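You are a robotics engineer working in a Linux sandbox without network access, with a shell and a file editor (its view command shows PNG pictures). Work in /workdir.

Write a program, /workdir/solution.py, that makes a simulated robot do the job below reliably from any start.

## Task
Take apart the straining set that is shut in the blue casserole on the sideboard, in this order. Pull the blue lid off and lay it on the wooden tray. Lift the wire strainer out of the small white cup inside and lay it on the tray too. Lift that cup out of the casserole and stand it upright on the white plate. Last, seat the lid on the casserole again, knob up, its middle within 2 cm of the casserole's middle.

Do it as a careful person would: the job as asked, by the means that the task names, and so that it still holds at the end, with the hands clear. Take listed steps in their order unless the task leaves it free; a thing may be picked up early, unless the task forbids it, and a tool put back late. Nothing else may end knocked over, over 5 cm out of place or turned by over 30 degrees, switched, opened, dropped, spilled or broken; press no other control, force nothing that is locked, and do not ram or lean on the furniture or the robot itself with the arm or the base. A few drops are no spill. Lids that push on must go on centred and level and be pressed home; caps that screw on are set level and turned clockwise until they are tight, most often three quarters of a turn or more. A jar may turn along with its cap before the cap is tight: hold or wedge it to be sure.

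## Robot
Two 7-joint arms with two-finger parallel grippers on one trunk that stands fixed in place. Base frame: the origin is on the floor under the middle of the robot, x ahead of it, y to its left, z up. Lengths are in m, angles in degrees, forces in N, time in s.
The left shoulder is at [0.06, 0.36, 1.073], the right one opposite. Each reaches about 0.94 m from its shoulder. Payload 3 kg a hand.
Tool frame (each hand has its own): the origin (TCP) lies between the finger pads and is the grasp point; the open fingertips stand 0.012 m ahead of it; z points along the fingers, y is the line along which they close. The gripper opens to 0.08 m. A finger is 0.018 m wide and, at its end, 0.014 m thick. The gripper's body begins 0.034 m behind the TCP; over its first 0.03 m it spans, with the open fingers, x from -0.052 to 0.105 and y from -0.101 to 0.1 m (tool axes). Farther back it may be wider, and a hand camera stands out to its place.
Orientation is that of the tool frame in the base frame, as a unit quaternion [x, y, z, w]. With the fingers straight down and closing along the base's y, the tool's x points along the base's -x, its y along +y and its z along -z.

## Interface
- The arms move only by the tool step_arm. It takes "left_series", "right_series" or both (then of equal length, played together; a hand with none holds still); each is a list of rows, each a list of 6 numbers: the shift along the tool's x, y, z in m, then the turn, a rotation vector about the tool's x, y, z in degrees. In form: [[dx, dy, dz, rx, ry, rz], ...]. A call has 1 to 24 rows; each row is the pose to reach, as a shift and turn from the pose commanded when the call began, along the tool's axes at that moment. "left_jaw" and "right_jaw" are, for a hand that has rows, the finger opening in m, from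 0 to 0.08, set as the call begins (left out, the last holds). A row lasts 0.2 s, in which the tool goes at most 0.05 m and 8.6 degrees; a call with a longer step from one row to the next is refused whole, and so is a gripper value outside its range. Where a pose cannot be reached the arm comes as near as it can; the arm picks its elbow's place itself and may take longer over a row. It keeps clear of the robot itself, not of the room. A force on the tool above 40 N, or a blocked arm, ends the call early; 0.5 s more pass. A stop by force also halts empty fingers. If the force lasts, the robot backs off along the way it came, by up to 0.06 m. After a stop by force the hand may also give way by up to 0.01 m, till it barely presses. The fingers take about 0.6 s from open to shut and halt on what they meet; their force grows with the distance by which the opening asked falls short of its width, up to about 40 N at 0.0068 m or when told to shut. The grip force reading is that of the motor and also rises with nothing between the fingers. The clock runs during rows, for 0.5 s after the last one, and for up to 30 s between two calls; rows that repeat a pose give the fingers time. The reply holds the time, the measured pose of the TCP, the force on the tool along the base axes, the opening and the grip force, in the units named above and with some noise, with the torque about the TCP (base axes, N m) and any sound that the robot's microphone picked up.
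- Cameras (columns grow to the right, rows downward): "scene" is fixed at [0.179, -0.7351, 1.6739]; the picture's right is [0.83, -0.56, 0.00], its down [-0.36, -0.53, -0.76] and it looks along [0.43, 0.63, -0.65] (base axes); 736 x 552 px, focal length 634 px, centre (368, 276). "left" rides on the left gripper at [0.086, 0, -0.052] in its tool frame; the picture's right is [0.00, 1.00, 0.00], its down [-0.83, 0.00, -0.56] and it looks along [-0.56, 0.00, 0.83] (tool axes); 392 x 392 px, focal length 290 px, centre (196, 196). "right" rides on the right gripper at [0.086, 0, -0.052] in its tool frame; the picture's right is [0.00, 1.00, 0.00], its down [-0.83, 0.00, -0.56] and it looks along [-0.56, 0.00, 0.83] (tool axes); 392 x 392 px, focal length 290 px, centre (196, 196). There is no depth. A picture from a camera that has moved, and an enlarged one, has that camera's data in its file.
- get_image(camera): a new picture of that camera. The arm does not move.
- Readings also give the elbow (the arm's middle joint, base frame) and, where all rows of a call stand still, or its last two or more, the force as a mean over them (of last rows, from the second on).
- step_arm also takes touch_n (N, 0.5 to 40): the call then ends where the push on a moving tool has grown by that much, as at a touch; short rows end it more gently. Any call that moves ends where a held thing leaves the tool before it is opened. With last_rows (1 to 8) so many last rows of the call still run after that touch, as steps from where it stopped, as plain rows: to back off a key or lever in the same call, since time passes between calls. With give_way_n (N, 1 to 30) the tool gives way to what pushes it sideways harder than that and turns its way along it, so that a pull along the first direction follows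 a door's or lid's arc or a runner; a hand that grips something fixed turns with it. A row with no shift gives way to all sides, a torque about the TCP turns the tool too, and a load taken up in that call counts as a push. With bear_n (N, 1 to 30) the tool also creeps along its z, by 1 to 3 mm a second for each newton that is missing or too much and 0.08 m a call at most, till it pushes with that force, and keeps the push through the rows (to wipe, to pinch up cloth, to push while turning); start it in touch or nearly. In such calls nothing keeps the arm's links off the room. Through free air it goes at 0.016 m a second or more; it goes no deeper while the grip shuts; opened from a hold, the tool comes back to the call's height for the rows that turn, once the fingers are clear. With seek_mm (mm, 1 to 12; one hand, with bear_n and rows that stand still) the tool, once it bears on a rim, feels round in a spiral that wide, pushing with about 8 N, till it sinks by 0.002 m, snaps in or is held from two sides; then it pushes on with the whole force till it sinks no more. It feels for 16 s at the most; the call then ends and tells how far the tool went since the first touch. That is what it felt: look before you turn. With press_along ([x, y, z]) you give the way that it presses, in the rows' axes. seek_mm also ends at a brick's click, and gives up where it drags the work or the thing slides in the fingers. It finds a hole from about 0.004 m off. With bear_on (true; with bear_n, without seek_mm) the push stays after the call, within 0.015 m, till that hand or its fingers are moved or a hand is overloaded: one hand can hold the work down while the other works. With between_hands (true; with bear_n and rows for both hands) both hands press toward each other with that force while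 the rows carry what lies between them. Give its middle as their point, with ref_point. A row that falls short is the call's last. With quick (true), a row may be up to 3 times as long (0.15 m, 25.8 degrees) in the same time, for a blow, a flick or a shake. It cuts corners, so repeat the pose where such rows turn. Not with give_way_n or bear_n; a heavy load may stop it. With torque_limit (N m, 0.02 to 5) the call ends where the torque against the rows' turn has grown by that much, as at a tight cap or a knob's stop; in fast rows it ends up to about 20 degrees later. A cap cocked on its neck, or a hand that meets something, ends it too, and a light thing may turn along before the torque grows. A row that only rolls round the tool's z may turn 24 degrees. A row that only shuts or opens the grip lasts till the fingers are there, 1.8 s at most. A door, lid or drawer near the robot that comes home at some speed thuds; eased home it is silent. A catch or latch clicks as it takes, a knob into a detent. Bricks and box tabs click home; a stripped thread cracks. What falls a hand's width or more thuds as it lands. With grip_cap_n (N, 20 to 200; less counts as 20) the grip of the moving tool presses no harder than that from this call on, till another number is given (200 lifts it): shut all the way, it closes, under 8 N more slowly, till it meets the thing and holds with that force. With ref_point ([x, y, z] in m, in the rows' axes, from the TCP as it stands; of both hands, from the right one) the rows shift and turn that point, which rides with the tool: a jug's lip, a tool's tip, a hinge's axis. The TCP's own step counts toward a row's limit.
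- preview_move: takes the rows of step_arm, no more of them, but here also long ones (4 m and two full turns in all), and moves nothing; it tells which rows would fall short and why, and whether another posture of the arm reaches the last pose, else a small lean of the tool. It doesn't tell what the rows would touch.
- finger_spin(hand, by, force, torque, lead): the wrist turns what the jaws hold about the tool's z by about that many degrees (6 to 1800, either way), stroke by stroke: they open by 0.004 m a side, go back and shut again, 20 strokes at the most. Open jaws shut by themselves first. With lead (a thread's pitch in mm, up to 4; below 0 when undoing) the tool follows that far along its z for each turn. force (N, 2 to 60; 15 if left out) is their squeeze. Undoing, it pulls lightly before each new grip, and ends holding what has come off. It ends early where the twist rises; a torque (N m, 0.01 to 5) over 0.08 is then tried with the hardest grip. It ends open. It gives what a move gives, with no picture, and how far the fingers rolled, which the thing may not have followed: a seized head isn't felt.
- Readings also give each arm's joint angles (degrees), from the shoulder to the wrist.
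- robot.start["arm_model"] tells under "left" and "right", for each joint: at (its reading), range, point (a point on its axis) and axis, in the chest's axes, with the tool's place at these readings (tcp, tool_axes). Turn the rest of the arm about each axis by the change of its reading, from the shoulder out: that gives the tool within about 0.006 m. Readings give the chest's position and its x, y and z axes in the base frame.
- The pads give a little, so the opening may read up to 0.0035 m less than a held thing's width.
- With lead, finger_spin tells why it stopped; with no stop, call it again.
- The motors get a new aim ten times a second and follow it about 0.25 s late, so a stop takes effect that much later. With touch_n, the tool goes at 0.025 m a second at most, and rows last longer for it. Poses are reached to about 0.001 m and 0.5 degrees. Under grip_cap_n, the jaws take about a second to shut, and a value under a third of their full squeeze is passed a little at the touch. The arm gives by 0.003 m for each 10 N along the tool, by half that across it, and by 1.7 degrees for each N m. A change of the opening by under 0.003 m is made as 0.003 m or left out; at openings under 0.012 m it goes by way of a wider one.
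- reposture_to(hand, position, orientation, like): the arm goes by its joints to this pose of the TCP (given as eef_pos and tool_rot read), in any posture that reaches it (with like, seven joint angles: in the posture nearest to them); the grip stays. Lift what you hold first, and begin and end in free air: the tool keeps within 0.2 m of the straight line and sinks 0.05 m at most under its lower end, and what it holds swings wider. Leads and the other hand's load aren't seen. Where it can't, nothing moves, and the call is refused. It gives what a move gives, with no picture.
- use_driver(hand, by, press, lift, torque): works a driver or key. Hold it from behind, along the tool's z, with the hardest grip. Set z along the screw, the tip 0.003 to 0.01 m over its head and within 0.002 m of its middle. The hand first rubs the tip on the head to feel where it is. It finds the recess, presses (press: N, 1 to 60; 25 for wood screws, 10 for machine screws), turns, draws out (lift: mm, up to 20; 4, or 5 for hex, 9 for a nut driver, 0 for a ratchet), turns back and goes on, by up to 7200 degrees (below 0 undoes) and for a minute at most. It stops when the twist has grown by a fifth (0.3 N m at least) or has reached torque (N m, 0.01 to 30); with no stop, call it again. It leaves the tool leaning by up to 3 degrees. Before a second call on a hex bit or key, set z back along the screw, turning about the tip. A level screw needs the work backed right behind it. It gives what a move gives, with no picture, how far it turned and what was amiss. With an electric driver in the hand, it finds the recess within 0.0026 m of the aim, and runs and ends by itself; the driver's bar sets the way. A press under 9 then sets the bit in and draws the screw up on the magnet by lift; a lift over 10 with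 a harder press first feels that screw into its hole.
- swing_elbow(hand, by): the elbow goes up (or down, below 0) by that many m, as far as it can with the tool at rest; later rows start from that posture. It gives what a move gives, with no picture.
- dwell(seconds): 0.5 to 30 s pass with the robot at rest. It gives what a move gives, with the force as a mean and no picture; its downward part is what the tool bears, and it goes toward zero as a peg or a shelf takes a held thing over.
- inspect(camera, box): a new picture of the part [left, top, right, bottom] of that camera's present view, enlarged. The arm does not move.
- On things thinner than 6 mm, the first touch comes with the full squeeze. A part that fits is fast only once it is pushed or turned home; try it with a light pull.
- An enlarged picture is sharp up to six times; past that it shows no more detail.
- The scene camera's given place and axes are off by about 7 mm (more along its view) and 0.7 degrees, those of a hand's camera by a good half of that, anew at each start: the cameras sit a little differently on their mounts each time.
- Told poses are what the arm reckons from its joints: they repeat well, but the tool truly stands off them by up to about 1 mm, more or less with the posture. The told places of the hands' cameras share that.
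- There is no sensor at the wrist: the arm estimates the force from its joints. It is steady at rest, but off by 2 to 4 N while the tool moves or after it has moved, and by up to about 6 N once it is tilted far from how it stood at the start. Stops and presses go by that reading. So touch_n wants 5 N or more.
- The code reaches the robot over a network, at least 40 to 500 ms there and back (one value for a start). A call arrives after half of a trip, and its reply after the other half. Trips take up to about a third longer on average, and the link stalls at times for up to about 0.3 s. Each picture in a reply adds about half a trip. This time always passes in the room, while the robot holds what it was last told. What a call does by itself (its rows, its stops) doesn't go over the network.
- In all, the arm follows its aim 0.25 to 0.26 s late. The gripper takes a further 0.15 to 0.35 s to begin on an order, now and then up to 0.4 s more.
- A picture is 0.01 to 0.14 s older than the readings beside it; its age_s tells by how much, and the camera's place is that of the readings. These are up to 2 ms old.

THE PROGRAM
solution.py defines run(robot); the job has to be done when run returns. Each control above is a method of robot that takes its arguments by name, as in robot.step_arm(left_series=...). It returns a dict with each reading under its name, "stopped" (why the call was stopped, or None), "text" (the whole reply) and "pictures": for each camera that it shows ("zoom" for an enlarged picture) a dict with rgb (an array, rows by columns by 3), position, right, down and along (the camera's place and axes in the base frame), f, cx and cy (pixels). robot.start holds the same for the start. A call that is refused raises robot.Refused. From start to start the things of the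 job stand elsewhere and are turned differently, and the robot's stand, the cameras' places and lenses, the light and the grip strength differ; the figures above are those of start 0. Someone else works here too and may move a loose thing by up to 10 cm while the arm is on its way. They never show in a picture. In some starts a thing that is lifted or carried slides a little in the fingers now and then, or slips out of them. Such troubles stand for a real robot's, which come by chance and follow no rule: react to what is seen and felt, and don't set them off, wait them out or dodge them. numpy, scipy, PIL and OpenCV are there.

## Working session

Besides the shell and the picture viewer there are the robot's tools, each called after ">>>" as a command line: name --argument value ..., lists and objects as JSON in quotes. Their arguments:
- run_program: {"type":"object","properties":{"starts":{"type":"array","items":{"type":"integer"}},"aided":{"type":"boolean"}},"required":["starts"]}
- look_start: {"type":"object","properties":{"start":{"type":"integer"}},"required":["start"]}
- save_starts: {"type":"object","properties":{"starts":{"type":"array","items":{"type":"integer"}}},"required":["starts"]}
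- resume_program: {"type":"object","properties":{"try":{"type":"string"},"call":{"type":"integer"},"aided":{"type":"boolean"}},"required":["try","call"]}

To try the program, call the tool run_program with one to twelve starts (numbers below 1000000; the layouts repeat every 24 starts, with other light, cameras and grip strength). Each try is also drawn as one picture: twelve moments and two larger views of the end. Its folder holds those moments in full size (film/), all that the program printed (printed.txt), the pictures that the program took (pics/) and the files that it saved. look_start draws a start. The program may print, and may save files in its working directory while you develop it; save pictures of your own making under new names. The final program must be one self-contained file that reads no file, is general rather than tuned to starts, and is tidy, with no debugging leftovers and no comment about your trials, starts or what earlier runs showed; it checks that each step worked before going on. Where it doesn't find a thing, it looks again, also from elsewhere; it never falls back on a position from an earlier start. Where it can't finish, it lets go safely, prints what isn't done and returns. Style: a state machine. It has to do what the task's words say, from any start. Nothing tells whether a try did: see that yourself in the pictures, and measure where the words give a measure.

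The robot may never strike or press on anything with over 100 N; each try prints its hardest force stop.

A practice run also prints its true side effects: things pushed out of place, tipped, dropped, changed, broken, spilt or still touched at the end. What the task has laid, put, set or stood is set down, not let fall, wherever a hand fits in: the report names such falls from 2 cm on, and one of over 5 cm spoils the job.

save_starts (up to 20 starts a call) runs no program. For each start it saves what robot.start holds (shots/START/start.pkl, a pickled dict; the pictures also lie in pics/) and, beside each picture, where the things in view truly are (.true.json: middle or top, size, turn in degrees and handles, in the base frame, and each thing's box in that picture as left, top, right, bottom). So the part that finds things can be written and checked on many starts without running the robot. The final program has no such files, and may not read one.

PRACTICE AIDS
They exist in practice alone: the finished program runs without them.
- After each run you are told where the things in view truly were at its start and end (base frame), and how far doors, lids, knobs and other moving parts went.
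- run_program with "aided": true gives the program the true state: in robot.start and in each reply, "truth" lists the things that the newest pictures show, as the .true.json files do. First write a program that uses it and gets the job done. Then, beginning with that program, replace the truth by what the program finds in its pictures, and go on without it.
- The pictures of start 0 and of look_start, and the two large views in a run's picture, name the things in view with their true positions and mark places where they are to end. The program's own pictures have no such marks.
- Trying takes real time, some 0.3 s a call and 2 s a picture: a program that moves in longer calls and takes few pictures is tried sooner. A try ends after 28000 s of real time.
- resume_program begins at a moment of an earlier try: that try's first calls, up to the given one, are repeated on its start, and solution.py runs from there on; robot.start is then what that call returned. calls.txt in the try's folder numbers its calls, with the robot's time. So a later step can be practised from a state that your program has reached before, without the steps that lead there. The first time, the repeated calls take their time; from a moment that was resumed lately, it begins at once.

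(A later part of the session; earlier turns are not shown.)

```bash
cd /workdir && cat src/4_hand.py src/5_plan.py
```

```text
# ------------------------------------------------------------------- hand and arm

SIDE = {"left": 1, "right": -1}
OTHER = {"left": "right", "right": "left"}
DOWN = turn(y=180)                                  # a tool with its fingers straight down
CAMERA = shift(0.086, 0, -0.052) @ turn(y=-34)      # on the tool; z is the line of sight
UPPER_ARM, FOREARM, FOREARM_BEND = 0.3266, 0.3928, 12.1
WRIST_BACK, WRIST_ASIDE = 0.207, 0.088
STRETCH = UPPER_ARM + FOREARM - 0.003               # from the shoulder to the wrist, at the most

PALM = np.r_[box((-0.02, 0.02), np.linspace(-0.101, 0.101, 17), [-0.034]),
             box((-0.028, 0.028), (-0.102, 0.102), (-0.06, -0.085, -0.11)),
             box((-0.052, -0.035), (-0.013, 0.013), [-0.045]),
             box([-0.052], (-0.013, 0.013), (-0.064, -0.082))]
LENS = np.array([(x, y, z) for y in (-0.013, 0.013) for x, z in
                 ((0.077, -0.061), (0.096, -0.047), (0.103, -0.057), (0.111, -0.067))])
CUFF = np.r_[circle(0.05, -0.11, 8)[0], circle(0.06, -0.17, 8)[0], circle(0.06, -0.29, 8)[0]]
HAND = np.r_[PALM, LENS, CUFF]
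CORNERS = np.r_[box((-0.02, 0.02), (-0.101, 0.101), [-0.034]), box([0], (-0.06, 0.06), [-0.034]),
                [(0.105, 0, -0.05), (0, 0, -0.29)]]


def finger(side, opening):
    """Points on one finger, in the tool's frame."""
    points = np.r_[box((-0.009, 0, 0.009), (0, 0.007, 0.014), [0.012]),
                   box((-0.009, 0.009), [0.016], [-0.006]),
                   box((-0.011, 0.011), (0, 0.026), (-0.024, -0.034))]
    return (points + (0, opening / 2, 0)) * (1, side, 1)


def shoulder_of(hand):
    return np.array([0.06, 0.36 * SIDE[hand], 1.073])


def parking_of(hand):
    """Where the camera of a hand that has nothing to do waits."""
    return np.array([0.24, 0.4 * SIDE[hand], 1.27])


def bearing_of(hand, points):
    """Direction from the shoulder, seen from above."""
    offset = points - shoulder_of(hand)
    return np.degrees(np.arctan2(offset[..., 1], offset[..., 0]))


def posture(hand, tools):
    """For tool poses, with the elbow up: the wrist's place, the last joint's angle, and
    how much reach is to spare (joint limits count too, at 2 mm a degree)."""
    axis, up = tools[..., :3, 2], np.array([0, 0, 1.0])
    flange = place_of(tools) - WRIST_BACK * axis - shoulder_of(hand)
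    forearm = outward = unit(flange * (1, 1, 0))
    for _ in range(4):
        aside = unit(forearm - dot(forearm, axis)[..., None] * axis)
        wrist = flange - WRIST_ASIDE * aside
        length = np.linalg.norm(wrist, axis=-1)
        cosine = (FOREARM ** 2 + length ** 2 - UPPER_ARM ** 2) / (2 * FOREARM * length)
        slope = (np.arcsin(wrist[..., 2] / length) - np.arccos(cosine.clip(-1, 1))
                 - np.radians(FOREARM_BEND))[..., None]
        forearm = np.cos(slope) * unit(wrist * (1, 1, 0)) + np.sin(slope) * up
    bend = np.degrees(np.arccos(dot(forearm, axis).clip(-1, 1))) * np.sign(dot(aside, outward))
    twist = np.degrees(np.arctan2(-dot(aside, tools[..., :3, 1]), -dot(aside, tools[..., :3, 0])))
    twist = wrap(SIDE[hand] * twist, -45)
    spare = np.min([STRETCH - length, length - 0.245,
                    0.002 * (bend - 12), 0.002 * (152 - abs(twist + 45))], axis=0)
    return wrist + shoulder_of(hand), twist, spare


def looking(target, heading, slant, distance):
    """Tool poses whose camera looks at the target, slant degrees off the vertical."""
    return (shift(*target) @ turn(z=heading) @ DOWN @ turn(y=-slant) @ shift(z=-distance)
            @ inverse(CAMERA))


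def heading_and_lean(pose):
    """An orientation as a turn about the vertical and then a level rotation vector."""
    _, _, z, w = Rotation.from_matrix(pose[:3, :3]).as_quat()
    heading = 2 * np.degrees(np.arctan2(z, w))
    return heading, rotation_vector(pose @ turn(z=-heading))


def drawn_in(hand, tools):
    """A way of tool poses, drawn toward the shoulder where it is longer than the arm."""
    outward = posture(hand, tools)[0] - shoulder_of(hand)
    length = np.linalg.norm(outward, axis=-1)
    excess = np.maximum(length - max(STRETCH - 0.012, length[0], length[-1]), 0)
    return shift(*(-1.1 * excess * unit(outward * (1, 1, 0)).T)) @ tools


def route(hand, start, end, pace, hold=DOWN):
    """Tool poses along a straight line, turning the way round that the last joint allows.

    With a hold, what is held that way leans no more in between than at the ends.
    """
    ends, hold = np.array([start, end]), shift(*-place_of(hold)) @ hold
    (heading, lean), (last_heading, last_lean) = map(heading_and_lean, ends @ inverse(hold))
    twists, bearings = posture(hand, ends)[1], bearing_of(hand, place_of(ends))
    turning = wrap(last_heading - heading, np.diff(SIDE[hand] * twists + bearings)[0])
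    travel, leaning = place_of(end) - place_of(start), last_lean - lean
    count = 1 + int(max(np.linalg.norm(travel) / pace, np.linalg.norm([turning, *leaning]) / 7))
    share = np.arange(count + 1) / count
    way = (shift(*(place_of(start) + share[:, None] * travel).T)
           @ turn(*(lean + share[:, None] * leaning).T) @ turn(z=heading + share * turning) @ hold)
    return drawn_in(hand, way)[1:]


# ------------------------------------------------------------------------ planning

CARRY_HEIGHT = TOP + 0.185      # of the TCP: what it holds then clears the casserole
MOVED = 0.12                    # how far from where it was last seen a thing is looked for first
MOST_SPOTS = 2000               # that are tried for the strainer


class Grip:
    """A way of taking a thing, in all its variants, as poses of the tool in the thing's frame.

    The fingers shut along the y axis of one of the places. They may come in aside of it or
    rolled against it (takes); the thing lines up with them as they shut (holds).
    """

    def __init__(self, name, places, opening, widths, tilts, rolls=(0,), asides=(0,), cost=0.0):
        self.opening = opening
        self.widths = widths    # the least and the most that the shut fingers may read
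        index, way, tilt, roll, aside = grid(range(len(places)), (0, 180), tilts, rolls, asides)
        tools = turn(z=way) @ DOWN @ turn(y=tilt)
        takes = places[index] @ shift(y=aside) @ turn(x=roll) @ tools
        costs = cost + (tilt / 40) ** 2 + (roll / 12) ** 2 + (aside / 0.02) ** 2
        fits = SHAPES[name].distance(np.eye(4), transform(takes, np.r_[PALM, LENS])).min(-1) > 0.004
        self.takes, self.holds, self.costs = takes[fits], (places[index] @ tools)[fits], costs[fits]


CUP_RIM = shift(0, [CUP_WALL], -CUP_GRIP)
SIEVE_RIM = turn(z=np.r_[-60:61:15, 120:241:15]) @ shift(y=SIEVE_WALL) @ turn(x=-SIEVE_FLARE)
# The hand only just fits into the casserole: wide fingers draw an ill-placed cup to its middle.
GRIPS = {
    "lid": [Grip("lid", shift(z=[KNOB_GRIP]), 0.076, (0.03, 0.046), span(50, 5))],
    "cup": [Grip("cup", CUP_RIM, 0.03, (0.002, 0.012), span(30, 6)),
            Grip("cup", CUP_RIM, 0.068, (0.002, 0.012), span(12, 12), (0, 5), span(0.027, 0.009),
                 cost=2.0)],
    "strainer": [Grip("strainer", SIEVE_RIM, 0.03, (0.002, 0.012), span(45, 9), range(-42, 19, 6)),
                 Grip("strainer", shift(SIEVE_GRIPS, 0, 0.003), 0.032, (0.01, 0.024), span(36, 6),
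                      span(12, 4), cost=2.0)],
}


@dataclass
class Plan:
    """Tool poses for one transfer; hold is the tool's pose in the held thing's frame."""
    hand: str
    grip: Grip
    cost: float
    hold: np.ndarray
    grasp: np.ndarray
    release: np.ndarray = None


def strain(margin, ample):
    """A cost that is 0 for an ample margin and grows without bound as the margin vanishes."""
    share = np.clip(margin / ample, 1e-9, 1)
    return np.where(margin > 0, share - 1 - np.log(share), np.inf)


def arm_cost(hand, tools):
    """How near poses are to the arm's limits and to the other arm."""
    _, twist, spare = posture(hand, tools)
    apart = gap_xy(tools, shift(*parking_of(OTHER[hand])))
    return 2 * strain(spare, 0.04) + (twist / 200) ** 2 + 2 * strain(apart - 0.3, 0.1)


def reach_cost(hand, places):
    """A rough measure of how hard it is to work at these places."""
    return 3 * strain(0.86 - np.linalg.norm((places - shoulder_of(hand))[:, :2], axis=1), 0.1)


def hover(tools, least=0.03):
    """The poses straight above these, at the height for carrying or so much higher."""
    return raised(tools, np.maximum(CARRY_HEIGHT - tools[..., 2, 3], least))


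def backed(tools):
    """The poses a little above these, from which the fingers slide along their pads."""
    across = tools[..., :3, 1]
    upward = unit((0, 0, 1) - across * across[..., 2:])
    return shift(*np.moveaxis(0.02 * upward, -1, 0)) @ tools


def margin_in_tray(points):
    """How far outlines, given in the tray's frame, keep from its walls."""
    return (TRAY_INSIDE - abs(points[..., :2])).min((-2, -1))


def spots_in_tray(name, height, step, headings):
    """Poses of a thing within the tray, in its frame, with their outlines and costs."""
    x, y, heading = grid(span(TRAY_INSIDE[0], step[0]), span(TRAY_INSIDE[1], step[1]), headings)
    spots = shift(x, y, TRAY_FLOOR + height) @ turn(z=heading)
    outlines = transform(spots, SHAPES[name].points[::2])
    cost = 3 * strain(margin_in_tray(outlines) - 0.005, 0.013)
    fits = np.isfinite(cost)
    return spots[fits], outlines[fits], cost[fits]


TRAY_SPOTS = {"lid": spots_in_tray("lid", LID_SKIRT, (0.01, 0.005), [0]),
              "strainer": spots_in_tray("strainer", SIEVE_DEPTH, (0.008, 0.008), range(0, 360, 10))}


def is_seated(lid):
    """Whether a lid at this pose lies fully down on the casserole, all round."""
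    heights = transform(lid, circle(LID_RADIUS)[0])[:, 2]
    return abs(heights - TOP - POT_RIM - LID_SEATED).max() < 0.0035


class Layout:
    """Where the things are believed to be, and how the hands may go among them."""

    def __init__(self, lid, plate, tray):
        pot = raised(lid, -LID_SEATED)
        hidden = raised(pot, POT_FLOOR + CUP_HEIGHT - POT_RIM)
        self.poses = {"lid": lid, "casserole": pot, "plate": plate, "tray": tray,
                      "cup": hidden, "strainer": hidden}
        self.on = dict.fromkeys(("lid", "cup", "strainer"), "casserole")
        self.failed = []        # plans for the present step that did not work

    def place(self, name):
        return place_of(self.poses[name])

    def nearer_hand(self, *names):
        """The hand that has the shorter way to the farthest of these things."""
        places = np.array([self.place(name) for name in names])
        return min(SIDE, key=lambda hand: np.linalg.norm(places - shoulder_of(hand), axis=1).max())

    def covers(self, name, other):
        return gap_xy(self.poses[name], self.poses[other]) < 0.12

    def with_riders(self, name):
        return [name] + [rider for rider, base in self.on.items() if base == name]

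    def note(self, name, pose, views):
        """Take in where a thing was found, and what else the same views show near it."""
        self.update(name, pose)
        if name == "lid":
            self.infer_casserole()
        hidden = {name, "strainer"}
        if self.covers("lid", "casserole"):
            hidden.add("casserole")
        if self.on["cup"] != "plate" and name != "strainer":
            hidden.add("cup")
        for other in ("casserole", "plate", "tray", "lid", "cup"):
            thought = self.poses[other]
            if other not in hidden and support(SHAPES[other], thought, views)[1] > 1:
                seen = locate(other, views, thought[None], MOVED, sliding=True)
                if seen is not None and SHAPES[other].misfit(seen, thought) > 0.004:
                    self.update(other, seen)
        self.poses[name] = pose
        if name in self.on:
            self.on[name] = self.base_of(name)

    def infer_casserole(self):
        """A seated lid is centred on the casserole; one that is askew slopes toward its middle."""
        lid, pot = self.poses["lid"], self.poses["casserole"]
        if is_seated(lid):
            self.update("casserole", shift(*lid[:2, 3], TOP + POT_RIM))
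        elif self.covers("lid", "casserole") and lean_of(lid) > 1:
            downhill = unit(lid[:2, 2])
            missing = max(0.006 - dot(pot[:2, 3] - lid[:2, 3], downhill), 0)
            self.update("casserole", shift(*missing * downhill) @ pot)
        self.poses["lid"] = lid

    def update(self, name, pose):
        """Note a thing's new pose; what rests on it goes along."""
        motion = pose @ inverse(self.poses[name])
        for rider, base in self.on.items():
            if base == name:
                self.poses[rider] = motion @ self.poses[rider]
        self.poses[name] = pose

    def base_of(self, name):
        """What a thing rests well on, or None if it is askew or anywhere else."""
        pose = self.poses[name]
        in_tray = transform(inverse(self.poses["tray"]) @ pose, SHAPES[name].points)
        height, lean = pose[2, 3] - TOP, lean_of(pose)
        if name == "lid":
            if is_seated(pose):
                return "casserole"
            flat = abs(height - TRAY_FLOOR - LID_SKIRT) < 0.005 and lean < 3
            return "tray" if flat and margin_in_tray(in_tray) > -0.004 else None
        if gap_xy(pose, self.poses["casserole"]) < 0.11:
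            return "casserole"
        if name == "strainer":
            outline = transform(pose, SHAPES[name].points)
            flat = (height < TRAY_FLOOR + SIEVE_DEPTH + 0.008
                    and SHAPES["lid"].distance(self.poses["lid"], outline, flat=True).min() > -0.002)
            return "tray" if flat and margin_in_tray(in_tray) > -0.004 else None
        upright = abs(height - PLATE_FLOOR - CUP_HEIGHT) < 0.005 and lean < 10
        return "plate" if upright and gap_xy(pose, self.poses["plate"]) < 0.03 else None

    def room(self, points):
        """How far points lie within the outline round the robot and the things.

        The walls are not looked for, but they cannot be inside of that outline.
        """
        corners = [shoulder_of(hand) + circle(0.3, count=12)[0] for hand in SIDE]
        corners += [transform(self.poses[name], SHAPES[name].points[::4])
                    for name in ("casserole", "plate")]
        corners += [transform(self.poses["tray"], box((-0.23, 0.23), (-0.155, 0.155), [0]))]
        sides = ConvexHull(np.concatenate(corners)[:, :2]).equations
        return -(points[..., :2] @ sides[:, :2].T + sides[:, 2]).max(-1)

    def clearance(self, points, but=None):
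        """How far points are from the sideboard's top and from the things."""
        return np.min([points[..., 2] - TOP] + [SHAPES[name].distance(pose, points)
                      for name, pose in self.poses.items() if name != but], axis=0)

    def cramp(self, points, name):
        """How little room a hand with these points has, at the things and at the walls."""
        return (4 * strain(self.clearance(points, name).min(-1) - 0.002, 0.018)
                + 3 * strain(self.room(points).min(-1) + 0.03, 0.05))

    def doubt(self, hand, tools):
        """A cost for tool poses that are like those of a plan that did not work."""
        tried = [pose for plan in self.failed if plan.hand == hand
                 for pose in (plan.grasp, plan.release)]
        gaps = (transform(tools - pose, CORNERS) for pose in tried)
        return sum(1.5 * ramp(np.linalg.norm(gap, axis=-1).max(-1), 0.06, 0) for gap in gaps)

    def cost(self, hand, tools, name=None, opening=0.08):
        """How awkward tool poses are, with the fingers open round the named thing."""
        cost = arm_cost(hand, tools)
        if name:
            cost = np.maximum(cost, arm_cost(hand, hover(tools))) + self.doubt(hand, tools)
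        able = np.isfinite(cost)
        tools = tools[able]
        body = np.concatenate([transform(poses, HAND) for poses in (tools, backed(tools))], axis=1)
        fingers = transform(tools, np.concatenate(
            [finger(side, width) for side in (-1, 1) for width in (0.006, opening)]))
        cost[able] += (self.cramp(body, name)
                       + 2 * strain(self.clearance(fingers, name).min(-1), 0.008)
                       + 4 * strain(self.clearance(posture(hand, tools)[0], name) - 0.072, 0.018))
        return cost

    def lookouts(self, hand, target, distance, swings):
        """Tool poses for pictures of the target, from about these sides of the arm's line."""
        swing, slant, stretch = grid(span(90, 10), (20, 27, 34, 42, 50, 58), (1, 1.2, 1.5, 2, 2.5))
        tools = looking(target, bearing_of(hand, target) + swing, slant, distance * stretch)
        cost = self.cost(hand, tools) + ((slant - 30) / 20) ** 2 + 3 * (stretch - 1)
        cost[tools[:, 2, 3] < CARRY_HEIGHT + 0.02] = np.inf
        if not np.isfinite(cost.min()):
            return []
        return [tools[np.argmin(cost + ((swing - wanted) / 30) ** 2)] for wanted in swings]

    def tray_spots(self, name):
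        """Where a thing has room on the tray beside the other one, and what that costs."""
        tray, other = self.poses["tray"], "lid" if name == "strainer" else "strainer"
        spots, outlines, cost = TRAY_SPOTS[name]
        if self.on[other] == "tray":
            gap = SHAPES[other].distance(inverse(tray) @ self.poses[other], outlines, flat=True)
            cost = cost + 3 * strain(gap.min(-1) - 0.005, 0.025)
        elif name == "lid":
            cost = cost + self.cost_to_strainer(spots)
        return tray @ spots[np.isfinite(cost)], cost[np.isfinite(cost)]

    def cost_to_strainer(self, lids):
        """For spots of the lid on the tray, how awkward the strainer's best spot then is."""
        spots, outlines, cost = TRAY_SPOTS["strainer"]
        bowls = place_of(self.poses["tray"] @ spots)
        cost = cost + np.minimum(reach_cost("left", bowls), reach_cost("right", bowls))
        outlines, cost = outlines[np.isfinite(cost), :, :2], cost[np.isfinite(cost)]
        gaps = (np.linalg.norm(outlines - lid[:2, 3], axis=-1).min(-1) - LID_RADIUS for lid in lids)
        return np.array([np.min(cost + 3 * strain(gap - 0.005, 0.025), initial=30) for gap in gaps])

    def rests(self, name, goal, hand):
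        """Poses in which a hand may set a thing down on its goal, and what they cost."""
        turns = turn(z=np.arange(0, 360, 10))
        extra = np.zeros(len(turns))
        if goal == "casserole":
            spots, cost = raised(self.poses[goal], LID_SEATED)[None], np.zeros(1)
        elif goal == "plate":
            x, y = grid(span(0.012, 0.012), span(0.012, 0.012))
            spots = self.poses[goal] @ shift(x, y, PLATE_FLOOR - PLATE_RIM + CUP_HEIGHT)
            cost = np.hypot(x, y) / 0.02
        else:
            spots, cost = self.tray_spots(name)
        if name == "strainer":
            # It rests on its round bowl, so the handle may be a little raised or rolled.
            raising, roll = grid((0, 6, 12), span(12, 4))
            turns = turn(y=SIEVE_PITCH - raising) @ turn(x=roll)
            extra = (raising / 8) ** 2 + (roll / 4) ** 2
            chance = np.random.default_rng(0).random(len(spots))
            likely = np.argsort(cost + reach_cost(hand, place_of(spots)) + chance)[:MOST_SPOTS]
            spots, cost = spots[likely], cost[likely]
        return (spots[:, None] @ turns).reshape(-1, 4, 4), (cost[:, None] + extra).ravel()

    def release(self, plan, name, rests):
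        """The best tool pose to set a thing down in, held as planned, and its cost."""
        tools, cost = rests[0] @ plan.hold, rests[1]
        if len(tools) == 0:
            return None, np.inf
        rough = cost + arm_cost(plan.hand, tools) + self.cramp(transform(tools, CORNERS), name)
        likely = np.argsort(rough)[:200]
        tools = tools[likely]
        cost = cost[likely] + self.cost(plan.hand, tools, name, plan.grip.opening)
        return tools[cost.argmin()], cost.min()

    def plan(self, name, goal):
        """The least awkward way to take a thing to its goal, or None if there is none."""
        spins = turn(z=np.arange(0, 360, 6) if SHAPES[name].round else [0])
        options = []
        for hand, grip in product(SIDE, GRIPS[name]):
            grasps = self.poses[name] @ spins @ grip.takes[:, None]
            costs = self.cost(hand, grasps, name, grip.opening) + grip.costs[:, None]
            options += [Plan(hand, grip, cost.min(), hold, tools[cost.argmin()])
                        for hold, tools, cost in zip(grip.holds, grasps, costs)]
        rests = {hand: self.rests(name, goal, hand) for hand in SIDE}
        best, least = None, np.inf
        for option in sorted(options, key=lambda option: option.cost):
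            poses, costs = rests[option.hand]
            cheap = option.cost + costs < least
            option.release, cost = self.release(option, name, (poses[cheap], costs[cheap]))
            if option.cost + cost < least:
                best, least = option, option.cost + cost
        return best
```

```bash
cd /workdir && cat src/6_body.py src/7_job.py
```

```text
# ----------------------------------------------------------------------- the robot

FREE_PACE, CARRY_PACE, LIFT_PACE = 0.04, 0.025, 0.01    # m in each row
CAREFUL_PACE, TOUCH_PACE = 0.005, 0.002
TOUCH = 7.0                 # the push that ends a careful move
MOST_ROWS = 24


class Trouble(Exception):
    """A step did not work; the message says how."""


class OutOfReach(Trouble):
    """A hand came only near to its pose."""


class Body:
    """The arms and the cameras, with the newest readings."""

    def __init__(self, robot):
        self.robot = robot
        self.readings = dict(robot.start)
        self.mounts = {camera: np.eye(4) for camera in ("scene", *SIDE)}
        self.asked = {hand: self.width(hand) for hand in SIDE}      # of the fingers

    def tool(self, hand):
        return make_pose(self.readings[f"{hand}_eef_pos"],
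                         Rotation.from_quat(self.readings[f"{hand}_tool_rot"]))

    def height(self, hand):
        return self.readings[f"{hand}_eef_pos"][2]

    def width(self, hand):
        return self.readings[f"{hand}_gripper_width"]

    def is_empty(self, hand):
        """Whether shut fingers have nothing between them."""
        return self.width(hand) < 0.001

    def upward_force(self, hand):
        return self.readings[f"{hand}_force"][2]

    def miss(self, hand, target):
        """How far the tool is from a pose, a degree counting as a millimetre."""
        step = inverse(self.tool(hand)) @ target
        return max(np.linalg.norm(place_of(step)), 0.001 * np.linalg.norm(rotation_vector(step)))

    def play(self, hand, poses, **options):
        """One call through the first of these poses; returns why it was stopped, if it was."""
        rows = [[*place_of(step).tolist(), *rotation_vector(step).tolist()]
                for step in inverse(self.tool(hand)) @ poses[:MOST_ROWS]]
        reply = self.robot.step_arm(**{f"{hand}_series": rows}, **options)
        self.readings.update(reply)
        return reply["stopped"]

    def move(self, hand, target, pace=FREE_PACE, within=0.005, hold=DOWN):
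        """Go to a pose through free air."""
        for _ in range(5):
            if self.miss(hand, target) < within:
                return
            stopped = self.play(hand, route(hand, self.tool(hand), target, pace, hold))
            if stopped:
                raise Trouble(f"the {hand} hand was stopped: {stopped}")
        if self.miss(hand, target) > max(within, 0.005):
            raise OutOfReach(f"the {hand} hand did not get to its place")

    def rise(self, hand, pace=FREE_PACE):
        """Go straight up to the height for carrying."""
        missing = max(CARRY_HEIGHT - self.height(hand), 0)
        self.move(hand, raised(self.tool(hand), missing), pace, within=0.008)

    def sink(self, hand, target, pace):
        """Go down to a pose, or till something is in the way; tells whether it got there."""
        for _ in range(8):
            before = self.height(hand)
            stopped = self.play(hand, route(hand, self.tool(hand), target, pace), touch_n=TOUCH)
            if self.height(hand) < target[2, 3] + 0.002:
                return True
            if stopped and self.height(hand) > before - 0.002:
                break
        return False

    def lower(self, hand, target):
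        """Sink to a pose, most gently at the end; returns the height that is still left."""
        if self.sink(hand, backed(target), CAREFUL_PACE):
            self.sink(hand, target, TOUCH_PACE)
        return self.height(hand) - target[2, 3]

    def press(self, hand, force, deepest):
        """Sink in small steps till the upward force reads that much, at most to that height."""
        for _ in range(20):
            if self.upward_force(hand) >= force or self.height(hand) <= deepest:
                break
            self.play(hand, np.array([raised(self.tool(hand), -0.0015)] * 2))
        return self.upward_force(hand) >= force

    def settle(self):
        """Let the arms and the fingers come to rest, and read them anew."""
        self.readings.update(self.robot.dwell(seconds=0.6))

    def set_fingers(self, hand, opening):
        if max(abs(self.width(hand) - opening), abs(self.asked[hand] - opening)) > 0.005:
            self.play(hand, np.array([self.tool(hand)] * 5), **{f"{hand}_jaw": opening})
            self.asked[hand] = opening

    def picture(self, camera):
        """A new view, with the robot's own parts left out of it."""
        reply = self.robot.get_image(camera=camera)
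        self.readings.update(reply)
        view = View(camera, reply["pictures"][camera], self.mounts)
        for hand in SIDE:
            tool = self.tool(hand)
            for side in (-1, 1):
                view.hide(transform(tool, finger(side, self.width(hand))), 0.003)
            if hand != camera:
                joints = (shoulder_of(hand), self.readings[f"{hand}_elbow"],
                          posture(hand, tool)[0], place_of(tool @ shift(z=-WRIST_BACK)))
                for start, end in zip(joints, joints[1:]):
                    view.hide(np.linspace(start, end, 8), 0.085)
                view.hide(transform(tool, HAND), 0.012)
        return view

    def glance(self):
        """A view from each camera."""
        return [self.picture(camera) for camera in self.mounts]

    def park(self, hand, target):
        """Take a hand back to its own side, with its camera on the target."""
        x, y, z = target - parking_of(hand)
        slant = min(np.degrees(np.arctan2(np.hypot(x, y), -z)), 55)
        self.rise(hand)
        self.move(hand, looking(parking_of(hand), np.degrees(np.arctan2(y, x)), slant, 0.0),
                  within=0.025)


# ------------------------------------------------------------------------- the job

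@dataclass(frozen=True)
class Step:
    thing: str
    goal: str
    words: str


STEPS = (Step("lid", "tray", "lay the lid on the tray"),
         Step("strainer", "tray", "lay the strainer on the tray"),
         Step("cup", "plate", "stand the cup on the plate"),
         Step("lid", "casserole", "seat the lid on the casserole"))

WEIGHT = {"lid": 12.5, "strainer": 0.5, "cup": 2.0}
SEATING_PUSH = 12.0         # on the lid, to press it home
MOST_TROUBLES = 8           # in one step


class State(Enum):
    SURVEY = auto()
    CALIBRATE = auto()
    LOOK = auto()
    GRASP = auto()
    CARRY = auto()
    AIM = auto()
    SET_DOWN = auto()
    CHECK = auto()
    RECOVER = auto()
    FINAL_CHECK = auto()
    FINISH = auto()
    DONE = auto()


class Job:
    """The state machine. Each state is a method that returns the next state."""

    def __init__(self, robot):
        self.body = Body(robot)
        self.failures = (Trouble, robot.Refused, ValueError)
        self.layout = None
        self.calibrated = False
        self.todo = list(STEPS)
        self.troubles = []      # those of the present step
        self.plan = None
        self.holding = False

    def run(self):
        state = State.SURVEY
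        while state is not State.DONE:
            try:
                state = getattr(self, state.name.lower())()
            except self.failures as trouble:
                self.troubles.append(str(trouble))
                state = State.RECOVER if len(self.troubles) < MOST_TROUBLES else State.FINISH

    # ---- states

    def survey(self):
        """Find the shut casserole, the plate and the tray roughly, with all cameras."""
        if self.troubles:
            for hand in SIDE:
                self.body.park(hand, (0.7, 0.4 * (len(self.troubles) % 3 - 1), TOP))
        views = self.body.glance()
        found = {}
        for name in ("lid", "plate", "tray"):
            guesses = stances(name, (0.65, -0.1))[:1 if name == "lid" else None]
            found[name] = locate(name, views, guesses, 0.8, sliding=True, rough=True)
            if found[name] is None:
                raise Trouble(f"the {name} is not to be seen")
        self.layout = Layout(**found)
        return State.CALIBRATE

    def calibrate(self):
        """Look at the three from all round, and fit their poses and the cameras' mounts."""
        views = []
        for hand, name in (("left", "plate"), ("left", "lid"), ("right", "tray"), ("right", "lid")):
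            views += self.views_of(name, self.layout.place(name), hand)
            views.append(self.body.picture("scene"))
        rough = {name: self.layout.poses[name] for name in ("lid", "plate", "tray")}
        poses = adjust_cameras(rough, views, self.body.mounts)
        if poses is None:
            raise Trouble("the pictures do not agree")
        self.layout = Layout(**poses)
        self.calibrated = True
        return State.LOOK

    def look(self):
        """Find the step's thing from near by and choose how to take it."""
        layout, step = self.layout, self.todo[0]
        covered = step.goal == "casserole" and layout.covers("lid", "casserole")
        if (step.goal == "casserole" or self.troubles) and not covered:
            self.find(step.goal, layout.nearer_hand(step.goal, step.thing))
        self.find(step.thing, layout.nearer_hand(step.goal, step.thing))
        self.plan = layout.plan(step.thing, step.goal)
        if self.plan is None:
            raise Trouble(f"no hand has room or reach to {step.words}")
        return State.GRASP

    def grasp(self):
        """Take the thing and lift it, making sure on the way that it is still there."""
        body, plan, step = self.body, self.plan, self.todo[0]
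        name, hand = step.thing, plan.hand
        body.park(OTHER[hand], self.layout.place(step.goal))
        body.set_fingers(hand, plan.grip.opening)
        body.move(hand, hover(plan.grasp, 0.08))
        self.check_place(name, [hand])
        if body.lower(hand, plan.grasp) > 0.004:
            raise Trouble(f"the hand met something on its way to the {name}")
        # By now the lid is too near for the hand's own camera.
        self.check_place(name, ["scene", OTHER[hand]] if name == "lid" else [hand])
        body.set_fingers(hand, 0.0)
        if not plan.grip.widths[0] <= body.width(hand) <= plan.grip.widths[1]:
            body.set_fingers(hand, plan.grip.opening)
            raise Trouble(f"the fingers did not shut well on the {name}")
        self.holding = True
        body.move(hand, hover(plan.grasp), LIFT_PACE)
        self.check_grip()
        self.layout.on[name] = None
        return State.CARRY

    def carry(self):
        """Bring the thing over its goal."""
        plan = self.plan
        self.body.move(plan.hand, hover(plan.release), CARRY_PACE, 0.002, plan.hold)
        self.check_grip()
        return State.AIM if self.goal_has_moved() else State.SET_DOWN

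    def aim(self):
        """Choose anew where to set the thing down, as its goal has been moved."""
        plan, step = self.plan, self.todo[0]
        self.troubles.append(f"the {step.goal} has been moved")
        self.body.rise(plan.hand, LIFT_PACE)
        rests = self.layout.rests(step.thing, step.goal, plan.hand)
        release, cost = self.layout.release(plan, step.thing, rests)
        if not np.isfinite(cost):
            raise Trouble(f"the {step.goal} is out of reach with this grip")
        plan.release = release
        return State.CARRY

    def set_down(self):
        """Lower the thing till its goal bears it, and let go."""
        body, plan, step = self.body, self.plan, self.todo[0]
        hanging = body.upward_force(plan.hand)
        short = body.lower(plan.hand, plan.release)
        self.check_grip()
        if self.goal_has_moved():
            return State.AIM
        if short > 0.018:
            raise Trouble(f"the {step.thing} met something on its way down")
        push = SEATING_PUSH if step.goal == "casserole" else 2.0
        body.press(plan.hand, hanging + WEIGHT[step.thing] + push, plan.release[2, 3] - 0.025)
        self.let_go()
        return State.CHECK

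    def check(self):
        """See that the thing rests where it should."""
        step = self.todo[0]
        self.find(step.thing, self.plan.hand)
        if not self.is_done(step):
            raise Trouble(f"the {step.thing} does not rest well on the {step.goal}")
        self.todo.pop(0)
        self.troubles, self.layout.failed, self.plan = [], [], None
        return State.LOOK if self.todo else State.FINAL_CHECK

    def recover(self):
        """Empty and raise the hands, to begin the step again."""
        self.put_back()
        for hand in SIDE:
            self.withdraw(hand)
        if not self.calibrated:
            return State.SURVEY
        if self.plan:
            self.layout.failed.append(self.plan)
            self.plan = None
        return State.LOOK if self.todo else State.FINAL_CHECK

    def final_check(self):
        """See that the strainer and the cup still rest where they were put."""
        for step in STEPS[1:3]:
            self.find(step.thing, self.layout.nearer_hand(step.thing))
        self.todo = [step for step in STEPS[1:] if not self.is_done(step)]
        return State.LOOK if self.todo else State.FINISH

    def finish(self):
        """Leave the hands empty and clear, and tell what is not done."""
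        try:
            self.put_back()
            for hand in SIDE:
                self.withdraw(hand)
                self.body.park(hand, (0.7, 0, TOP))
        except self.failures as trouble:
            print(f"The hands are not parked: {trouble}.")
        if self.todo:
            print(f"Not done: {'; '.join(step.words for step in self.todo)}."
                  f" Last trouble: {self.troubles[-1]}.")
        elif len(self.troubles) >= MOST_TROUBLES:
            print(f"All steps were done, but the last check was not: {self.troubles[-1]}.")
        else:
            print("Done.")
        return State.DONE

    # ---- looking

    def views_of(self, name, place, hand, stretch=1.0):
        """Pictures of a thing's place from several sides, by that hand if it gets there."""
        distance, swings = {"tray": (0.55, (-30, 30)), "plate": (0.3, (0,))}.get(
            name, (0.29, (-55, 0, 55)))
        for hand in (hand, OTHER[hand]):
            lookouts = self.layout.lookouts(hand, place, distance * stretch, swings)
            if lookouts:
                break
        self.body.park(OTHER[hand], place)
        self.body.rise(hand)
        self.body.set_fingers(hand, 0.08)
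        views = []
        for tool in lookouts:
            with suppress(OutOfReach):
                self.body.move(hand, tool, within=0.01)
            views.append(self.body.picture(hand))
        return views or self.body.glance()

    def find(self, name, hand):
        """Find a thing from near by: where it was last, then in wider rounds."""
        layout = self.layout
        rounds = [(name, hand, 1.0), (name, OTHER[hand], 1.5)]
        rounds += [(other, layout.nearer_hand(other), 1.5)
                   for other in ("casserole", "tray", "plate")]
        for near, watcher, stretch in rounds:
            place = layout.place(near)
            views = self.views_of(name, place, watcher, stretch)
            pose = locate(name, views, stances(name, place), MOVED * stretch ** 2)
            if pose is not None and (stretch > 1 or gap_xy(pose, shift(*place)) > 0.075):
                views = self.views_of(name, place_of(pose), hand)
                pose = locate(name, views, pose[None], 0.03)
            if pose is not None:
                layout.note(name, pose, views)
                return
        raise Trouble(f"the {name} is not to be found")

    def has_moved(self, name, views):
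        """Tells whether the views show a thing elsewhere than thought, and notes it there.

        A thing that should be in sight and is not counts as a trouble. Once it has been
        looked for from near by a few times, those looks are trusted more than these.
        """
        shape, thought = SHAPES[name], self.layout.poses[name]
        share, visible = support(shape, fit(shape, thought, SETTLING, views), views)
        guesses = thought @ turn(z=[0] if shape.round else span(30, 10))
        seen = locate(name, views, guesses, MOVED, sliding=True)
        blur = 0.006 / np.sqrt(np.clip(visible, LEAST_SEEN, 1))
        if seen is not None and shape.misfit(seen, thought) > blur and len(self.troubles) < 5:
            if visible < LEAST_SEEN or support(shape, seen, views)[0] > share + 0.1:
                self.layout.update(name, seen)
                return True
        if visible > 0.4 and share < 0.4 and len(self.troubles) < 3:
            raise Trouble(f"the {name} is no longer where it was")
        return False

    def check_place(self, name, cameras):
        if self.has_moved(name, [self.body.picture(camera) for camera in cameras]):
            raise Trouble(f"the {name} has been moved")

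    def goal_has_moved(self):
        """Looks past the held thing at its goal, and at what already lies on that."""
        step, views = self.todo[0], self.body.glance()
        for view in views:
            view.hide(transform(self.held_pose(), bulk_of(step.thing)), 0.004)
        return any([self.has_moved(name, views) for name in self.layout.with_riders(step.goal)])

    def is_done(self, step):
        return self.layout.on[step.thing] == step.goal

    # ---- handling

    def held_pose(self):
        return self.body.tool(self.plan.hand) @ inverse(self.plan.hold)

    def check_grip(self):
        if self.body.is_empty(self.plan.hand):
            raise Trouble(f"the {self.todo[0].thing} is not in the fingers")

    def withdraw(self, hand):
        """Slide the fingers out from among the things, and rise."""
        if self.body.height(hand) < CARRY_HEIGHT - 0.01:
            self.body.move(hand, backed(self.body.tool(hand)), LIFT_PACE)
            self.body.rise(hand, CARRY_PACE)

    def let_go(self):
        """Open the fingers and rise clear; the thing is noted where it was left."""
        name, hand = self.todo[0].thing, self.plan.hand
        self.layout.poses[name] = self.held_pose()
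        self.layout.on[name] = None
        self.body.set_fingers(hand, self.plan.grip.opening)
        self.holding = False
        self.withdraw(hand)

    def put_back(self):
        """Set down what is still held where it was taken from, or note where it was lost."""
        if not self.holding:
            return
        body, plan, name = self.body, self.plan, self.todo[0].thing
        body.settle()
        if body.is_empty(plan.hand):
            x, y, _ = place_of(self.held_pose()) - self.layout.place(name)
            self.layout.poses[name] = shift(x, y) @ self.layout.poses[name]
            self.layout.on[name] = None
            self.holding = False
            return
        with suppress(*self.failures):
            if gap_xy(body.tool(plan.hand), plan.grasp) > 0.005:
                body.rise(plan.hand, LIFT_PACE)
                body.move(plan.hand, hover(plan.grasp), CARRY_PACE, 0.002, plan.hold)
        lowest = raised(body.tool(plan.hand), TOP + 0.02 - body.height(plan.hand))
        body.sink(plan.hand, lowest, TOUCH_PACE)
        self.let_go()


def run(robot):
    Job(robot).run()
```

```bash
cd /workdir && cat tools/t_plan.py tools/dev_tail.py tools/inject_tail.py tools/rep.py tools/short.sh tools/build.py; df -h /workdir | tail -1; du -sh runs
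```

```text
import sys,time,resource; sys.path.insert(0,'/workdir/tools')
from lib import S; from S import *
from truth import truth
def layout(s):
    T=truth(s); c=T['casserole']
    L=Layout(shift(*c['centre'][:2],TOP+POT_RIM+LID_SEATED),shift(*T['white plate']['centre'][:2],TOP+PLATE_RIM),shift(*T['wooden tray']['centre'][:2],TOP)@turn(z=T['wooden tray']['yaw']))
    F=shift(*c['centre'][:2],0)@turn(z=c['yaw'])
    return L,F
def desc(L,p,name):
    o='%-5s %.1f'%(p.hand,p.cost)
    for t in (p.grasp,p.release):
        w,tw,sp=posture(p.hand,t)
        body=transform(t,np.r_[PALM,LENS,CUFF]); f=transform(t,np.concatenate([finger(s,p.grip.opening) for s in(-1,1)]))
        o+=' [ln %2.0f tw %4.0f sp %3.0f b %2.0f f %2.0f rm %3.0f]'%(180-lean_of(t),tw,sp*1e3,min(99,L.clearance(body,name).min()*1e3),min(99,L.clearance(f,name).min()*1e3),L.room(body).min()*1e3)
    r=route(p.hand,hover(p.grasp),hover(p.release),0.025,p.hold)
    o+=' path sp %3.0f'%(1e3*posture(p.hand,r)[2].min())
    return o
if __name__=='__main__':
  only=[a for a in sys.argv[1:] if not a.isdigit()]
  for s in [int(a) for a in sys.argv[1:] if a.isdigit()] or range(24):
    L,F=layout(s)
    for k,(name,goal) in enumerate((('lid','tray'),('strainer','tray'),('cup','plate'),('lid','casserole'))):
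        t0=time.time()
        if k==1:
            L.poses['cup']=F@shift(0,-.045,.872); L.poses['strainer']=F@shift(.04,-.045,.9065)@turn(z=180)@turn(y=21.5)@turn(x=-3)
        p=L.plan(name,goal)
        if p is None: print(s,name,'NONE'); break
        x=''
        if name=='strainer':
            e=Rotation.from_matrix((p.release@inverse(p.hold))[:3,:3]).as_euler('ZYX',degrees=True)
            x='s %.3f z %s x %.1f rest %s'%(p.hold[0,3],np.round(p.hold[:3,2],2),p.hold[0,0],np.round(e[1:]))
        if not only or name in only: print('%2d %-8s'%(s,name),desc(L,p,name),x,'%.1fs'%(time.time()-t0))
        L.poses[name]=p.release@inverse(p.hold); L.on[name]=goal
  print(resource.getrusage(0).ru_maxrss/1e3,'MB')


# ======================================================================= dev wrapper
import pickle as _pickle, time as _time, traceback as _tb
_LOG = open("log.txt", "w")
_REC = {"views": [], "locates": []}
def _log(*a):
    print(*a, file=_LOG); _LOG.flush()
def _p(pose):
    if pose is None: return "None"
    e = Rotation.from_matrix(pose[:3, :3]).as_euler("ZYX", degrees=True)
    return "[%.4f %.4f %.4f | %.1f %.1f %.1f]" % (*pose[:3, 3], *e)
_TN = {"lid": "casserole lid", "tray": "wooden tray", "plate": "white plate", "casserole": "casserole", "strainer": "tea strainer", "cup": "ramekin"}
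_TRUTH = {}
class _Robot:
    def __init__(s, r): s.r = r; s.start = r.start; s.Refused = r.Refused; s.n = 0
    def __getattr__(s, name):
        def call(**k):
            s.n += 1
            try: rep = getattr(s.r, name)(**k)
            except s.r.Refused as e:
                _log("  #%d REFUSED" % s.n, name, e); raise
            for t in rep.get("truth") or []: _TRUTH[t["name"]] = t
            if name == "step_arm":
                h = "left" if "left_series" in k else "right"
                _log("  #%d t%.1f %s rows %d %s pos %s F %s T %s w %.4f g %.0f J6,7 %s %s" % (s.n, rep["clock"], h, len(k[h + "_series"]), {a: b for a, b in k.items() if "series" not in a}, rep[h + "_eef_pos"], rep[h + "_force"], rep[h + "_ft_torque"], rep[h + "_gripper_width"], rep[h + "_grasp_force"], rep[h + "_joint angles"][5:], "STOP " + rep["stopped"][11:75] if rep["stopped"] else ""))
                extra = [a for a in rep if not a.startswith(("left", "right", "chest")) and a not in ("stopped", "text", "clock", "pictures", "truth") and not a.startswith("stopped")]
                if extra: _log("     extra", {a: rep[a] for a in extra})
                if any(w in rep["text"] for w in ("short", "sound", "hear", "thud")): _log("     text", [l for l in rep["text"].split("\n") if any(w in l for w in ("short", "sound", "hear", "thud"))])
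            else:
                _log("  #%d %s %s" % (s.n, name, k))
            return rep
        return call
_picture = Body.picture
def _rec_picture(self, camera, *a, **k):
    v = _picture(self, camera, *a, **k); v.index = len(_REC["views"]); v.call = self.robot.n
    _REC["views"].append(dict(camera=camera, picture=dict(self.readings["pictures"][camera]), call=v.call, truth=self.readings.get("truth")))
    job = _JOB[0]
    if job.holding and self.readings.get("truth"):
        name = job.todo[0].thing
        for T in self.readings["truth"]:
            if T["name"] == _TN[name] and camera == job.plan.hand:
                _log("  HELD", name, "thought", _p(job.held_pose()), "true", T["centre"], T["foot_top_z"], T["tilt"], T["yaw"])
    return v
Body.picture = _rec_picture
_search, _locate, _last = search, locate, {}
def search(*a, **k):
    r = _search(*a, **k); _last["s"] = (r[0][r[1].argmax()], r[1].max()); return r
def locate(name, views, guesses, radius, *a, **k):
    t0 = _time.time()
    r = _locate(name, views, guesses, radius, *a, **k)
    p = _last["s"][0] if r is None else r
    T = _TRUTH.get(_TN[name])
    err = "" if not T else "true %s %s tilt %s err %.1f %.1f" % (T["centre"], T["foot_top_z"], T["tilt"], *(1e3 * (p[:2, 3] - T["centre"][:2])))
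    _log("  LOCATE %s views %s r %.2f %s %s -> %s %s score %.2f sup %.2f seen %.2f %s %.1fs" % (name, [v.index for v in views], radius, a, k, "MISS" if r is None else "ok", _p(p), _last["s"][1], *support(SHAPES[name], p, views), err, _time.time() - t0))
    for v in views: v.cache.clear()
    _REC["locates"].append(dict(name=name, views=[v.index for v in views], free=[np.packbits(v.free > 0.5) for v in views], guesses=guesses, radius=radius, a=a, k=k, pose=p, ok=r is not None, mounts=dict(views[0].mounts), truth=dict(_TRUTH)))
    return r
_has_moved = Job.has_moved
def _hm(self, name, views):
    shape, thought = SHAPES[name], self.layout.poses[name]
    near = fit(shape, thought, SETTLING, views)
    T = _TRUTH.get(_TN[name])
    _log("  STAYS %s views %s thought %s sup %.2f seen %.2f drift %.1f" % (name, [v.index for v in views], _p(thought), *support(shape, near, views), 1e3 * shape.misfit(near, thought)))
    _REC.setdefault("stays", []).append(dict(name=name, views=[v.index for v in views], free=[np.packbits(v.free > 0.5) for v in views], pose=thought, mounts=dict(views[0].mounts), truth=dict(_TRUTH)))
    r = _has_moved(self, name, views)
    if r: _log("  MOVED", name); _REC.setdefault("troubles", []).append("MOVED " + name)
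    return r
Job.has_moved = _hm
def _wrap(name):
    f = getattr(Job, name)
    def g(self):
        _log("==", name.upper(), self.todo[0].words if self.todo else "", "t=%.0f" % self.body.readings["clock"])
        try: r = f(self)
        except Exception as e:
            _log("!! TROUBLE", name, repr(e)); _REC.setdefault("troubles", []).append("%s: %s" % (name, e)); raise
        if name == "calibrate":
            _log("  mounts", {c: _p(m) for c, m in self.body.mounts.items()})
        if name in ("calibrate", "check", "final_check"):
            _log("  layout", {n: _p(p) for n, p in self.layout.poses.items()}, self.layout.on)
        if name in ("look", "aim") and self.plan:
            p = self.plan; _log("  plan", p.hand, "cost %.1f" % p.cost, "hold", _p(p.hold), "grasp", _p(p.grasp), "release", _p(p.release), "rest", _p(p.release @ inverse(p.hold)))
        return r
    setattr(Job, name, g)
for _s in State:
    if _s is not State.DONE: _wrap(_s.name.lower())
_JOB, _init = [], Job.__init__
def _job_init(self, robot): _init(self, robot); _JOB.append(self)
Job.__init__ = _job_init
_run = run
def run(robot):
    try: _run(_Robot(robot))
    except Exception:
        _log(_tb.format_exc()); print(_tb.format_exc()[-600:])
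    import resource; _log("MB", resource.getrusage(0).ru_maxrss / 1e3, "cpu", _time.process_time())
    _pickle.dump(_REC, open("rec.pkl", "wb"))
    if _REC.get("troubles"): print(len(_REC["troubles"]), "troubles")


# ---- practice: make troubles on purpose
_RND = np.random.default_rng(int(_time.time() * 1e3) % 2 ** 31)
_DONE = set()
_move = Body.move
def _slip_move(self, hand, target, *a, **k):
    job = _JOB[0]
    key = ("slip", len(job.todo))
    if job.holding and key not in _DONE and len(job.todo) in SLIP_STEPS and hand == job.plan.hand:
        start = self.tool(hand); lifting = gap_xy(start, target) < 0.01 and target[2, 3] > start[2, 3] + 0.02
        carrying = gap_xy(start, target) > 0.1
        if (SLIP == "lift" and lifting) or (SLIP == "carry" and carrying):
            _DONE.add(key)
            way = route(hand, start, target, 0.005 if lifting else 0.02, *a[2:])
            n = min(len(way) - 1, _RND.integers(9, 13)) if lifting else _RND.integers(len(way))
            _move(self, hand, way[n], *a, **k)
            _log("  INJECT slip at", _p(self.tool(hand)))
            self.play(hand, np.array([self.tool(hand)] * 4), **{f"{hand}_jaw": min(self.width(hand) + 0.01, 0.08)})
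            self.play(hand, np.array([self.tool(hand)] * 4), **{f"{hand}_jaw": 0.0})
            raise Trouble("INJECTED slip")
    return _move(self, hand, target, *a, **k)
Body.move = _slip_move
_plan = Layout.plan
def _wrong_plan(self, name, goal):
    job = _JOB[0]; n = len(job.todo)
    if n in WRONG and ("wrong", n) not in _DONE:
        _DONE.add(("wrong", n))
        what, lo, hi = WRONG[n]; what = {"thing": name, "goal": goal}[what]; before = dict(self.poses)
        for _ in range(6):
            a, r = _RND.uniform(0, 6.28), _RND.uniform(lo, hi)
            self.poses = dict(before)
            self.update(what, shift(r * np.cos(a), r * np.sin(a)) @ self.poses[what])
            plan = _plan(self, name, goal)
            if plan: _log("  INJECT wrong", what, r * np.cos(a), r * np.sin(a)); return plan
        self.poses = before
    return _plan(self, name, goal)
Layout.plan = _wrong_plan
"""rep.py NNN : a compact report of a dev run"""
import sys,glob,re,os
for d in sorted(glob.glob('/workdir/runs/%s_start*'%sys.argv[1]),key=lambda d:int(d.split('start')[1])):
    if not os.path.isdir(d) or not os.path.exists(d+'/log.txt'): continue
    L=open(d+'/log.txt').read().split('\n'); step=''; st=''; out=[]; stays=[]; held=[]; t=0
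    for l in L:
        if l.startswith('=='):
            w=l.split(); st=w[1]; t=w[-1]; step=(w[4]+'>'+w[-2]) if len(w)>5 else ''
        elif l.startswith('!!'): out.append('%s %s %s: %s'%(t,st,step,re.sub(r'the commanded pose.*|Trouble\(|the |hand ','',l.split(' ',3)[3])[:100]))
        elif l.startswith('  MOVED'): out.append('%s %s %s: %s'%(t,st,step,l.strip()))
        elif l.startswith('  STAYS'):
            m=re.search(r'STAYS (\w+) views \[(\d+).* sup (\S+) seen (\S+) drift (\S+)',l)
            if float(m[4])>=.25 and float(m[3])<.7: stays.append('%s:%s %s/%s'%(m[1],m[2],m[3],m[4]))
        elif l.startswith('  HELD'):
            n=l.split()[1]; v=[float(x) for x in re.findall(r'-?\d+\.?\d*',l)]
            th,tr,tilt=v[:3],v[6:9],v[11]
            if n!='strainer':
                dz={'lid':.0205,'cup':-.023}[n]; e=[1e3*(tr[0]-th[0]),1e3*(tr[1]-th[1]),1e3*(tr[2]-th[2]-dz)]
                if max(map(abs,e))>2.9 or tilt>5: held.append('%s %s %.0f,%.0f,%.0f tilt %.0f'%(st[:3],n,*e,tilt))
        elif 'Traceback' in l: out.append('CRASH')
    print(d.split('/')[-1],t,L[-2][:40] if L[-2].startswith('MB') else 'UNFINISHED', '| low:',*stays,'| held:',*held)
    for o in out: print('    ',o)
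#!/bin/bash
grep -v "get_image" $1/log.txt | sed -e "s/{'sliding': True}/slide/; s/() //; s/{} //; s/ J6,7//; s/'//g" | cut -c1-${2:-250}
import sys,glob
s=''.join(open(f).read() for f in sorted(glob.glob('/workdir/src/*.py')))
if 'dev' in sys.argv: s+=open('/workdir/tools/dev_tail.py').read()
for a in sys.argv[2:]: s+=open(a).read()
open('/workdir/solution.py','w').write(s)
compile(s,'solution.py','exec'); print(len(s.split('\n')),'lines')
/dev/vda        252G  3.5G   78G   5% /
2.0G	runs
```

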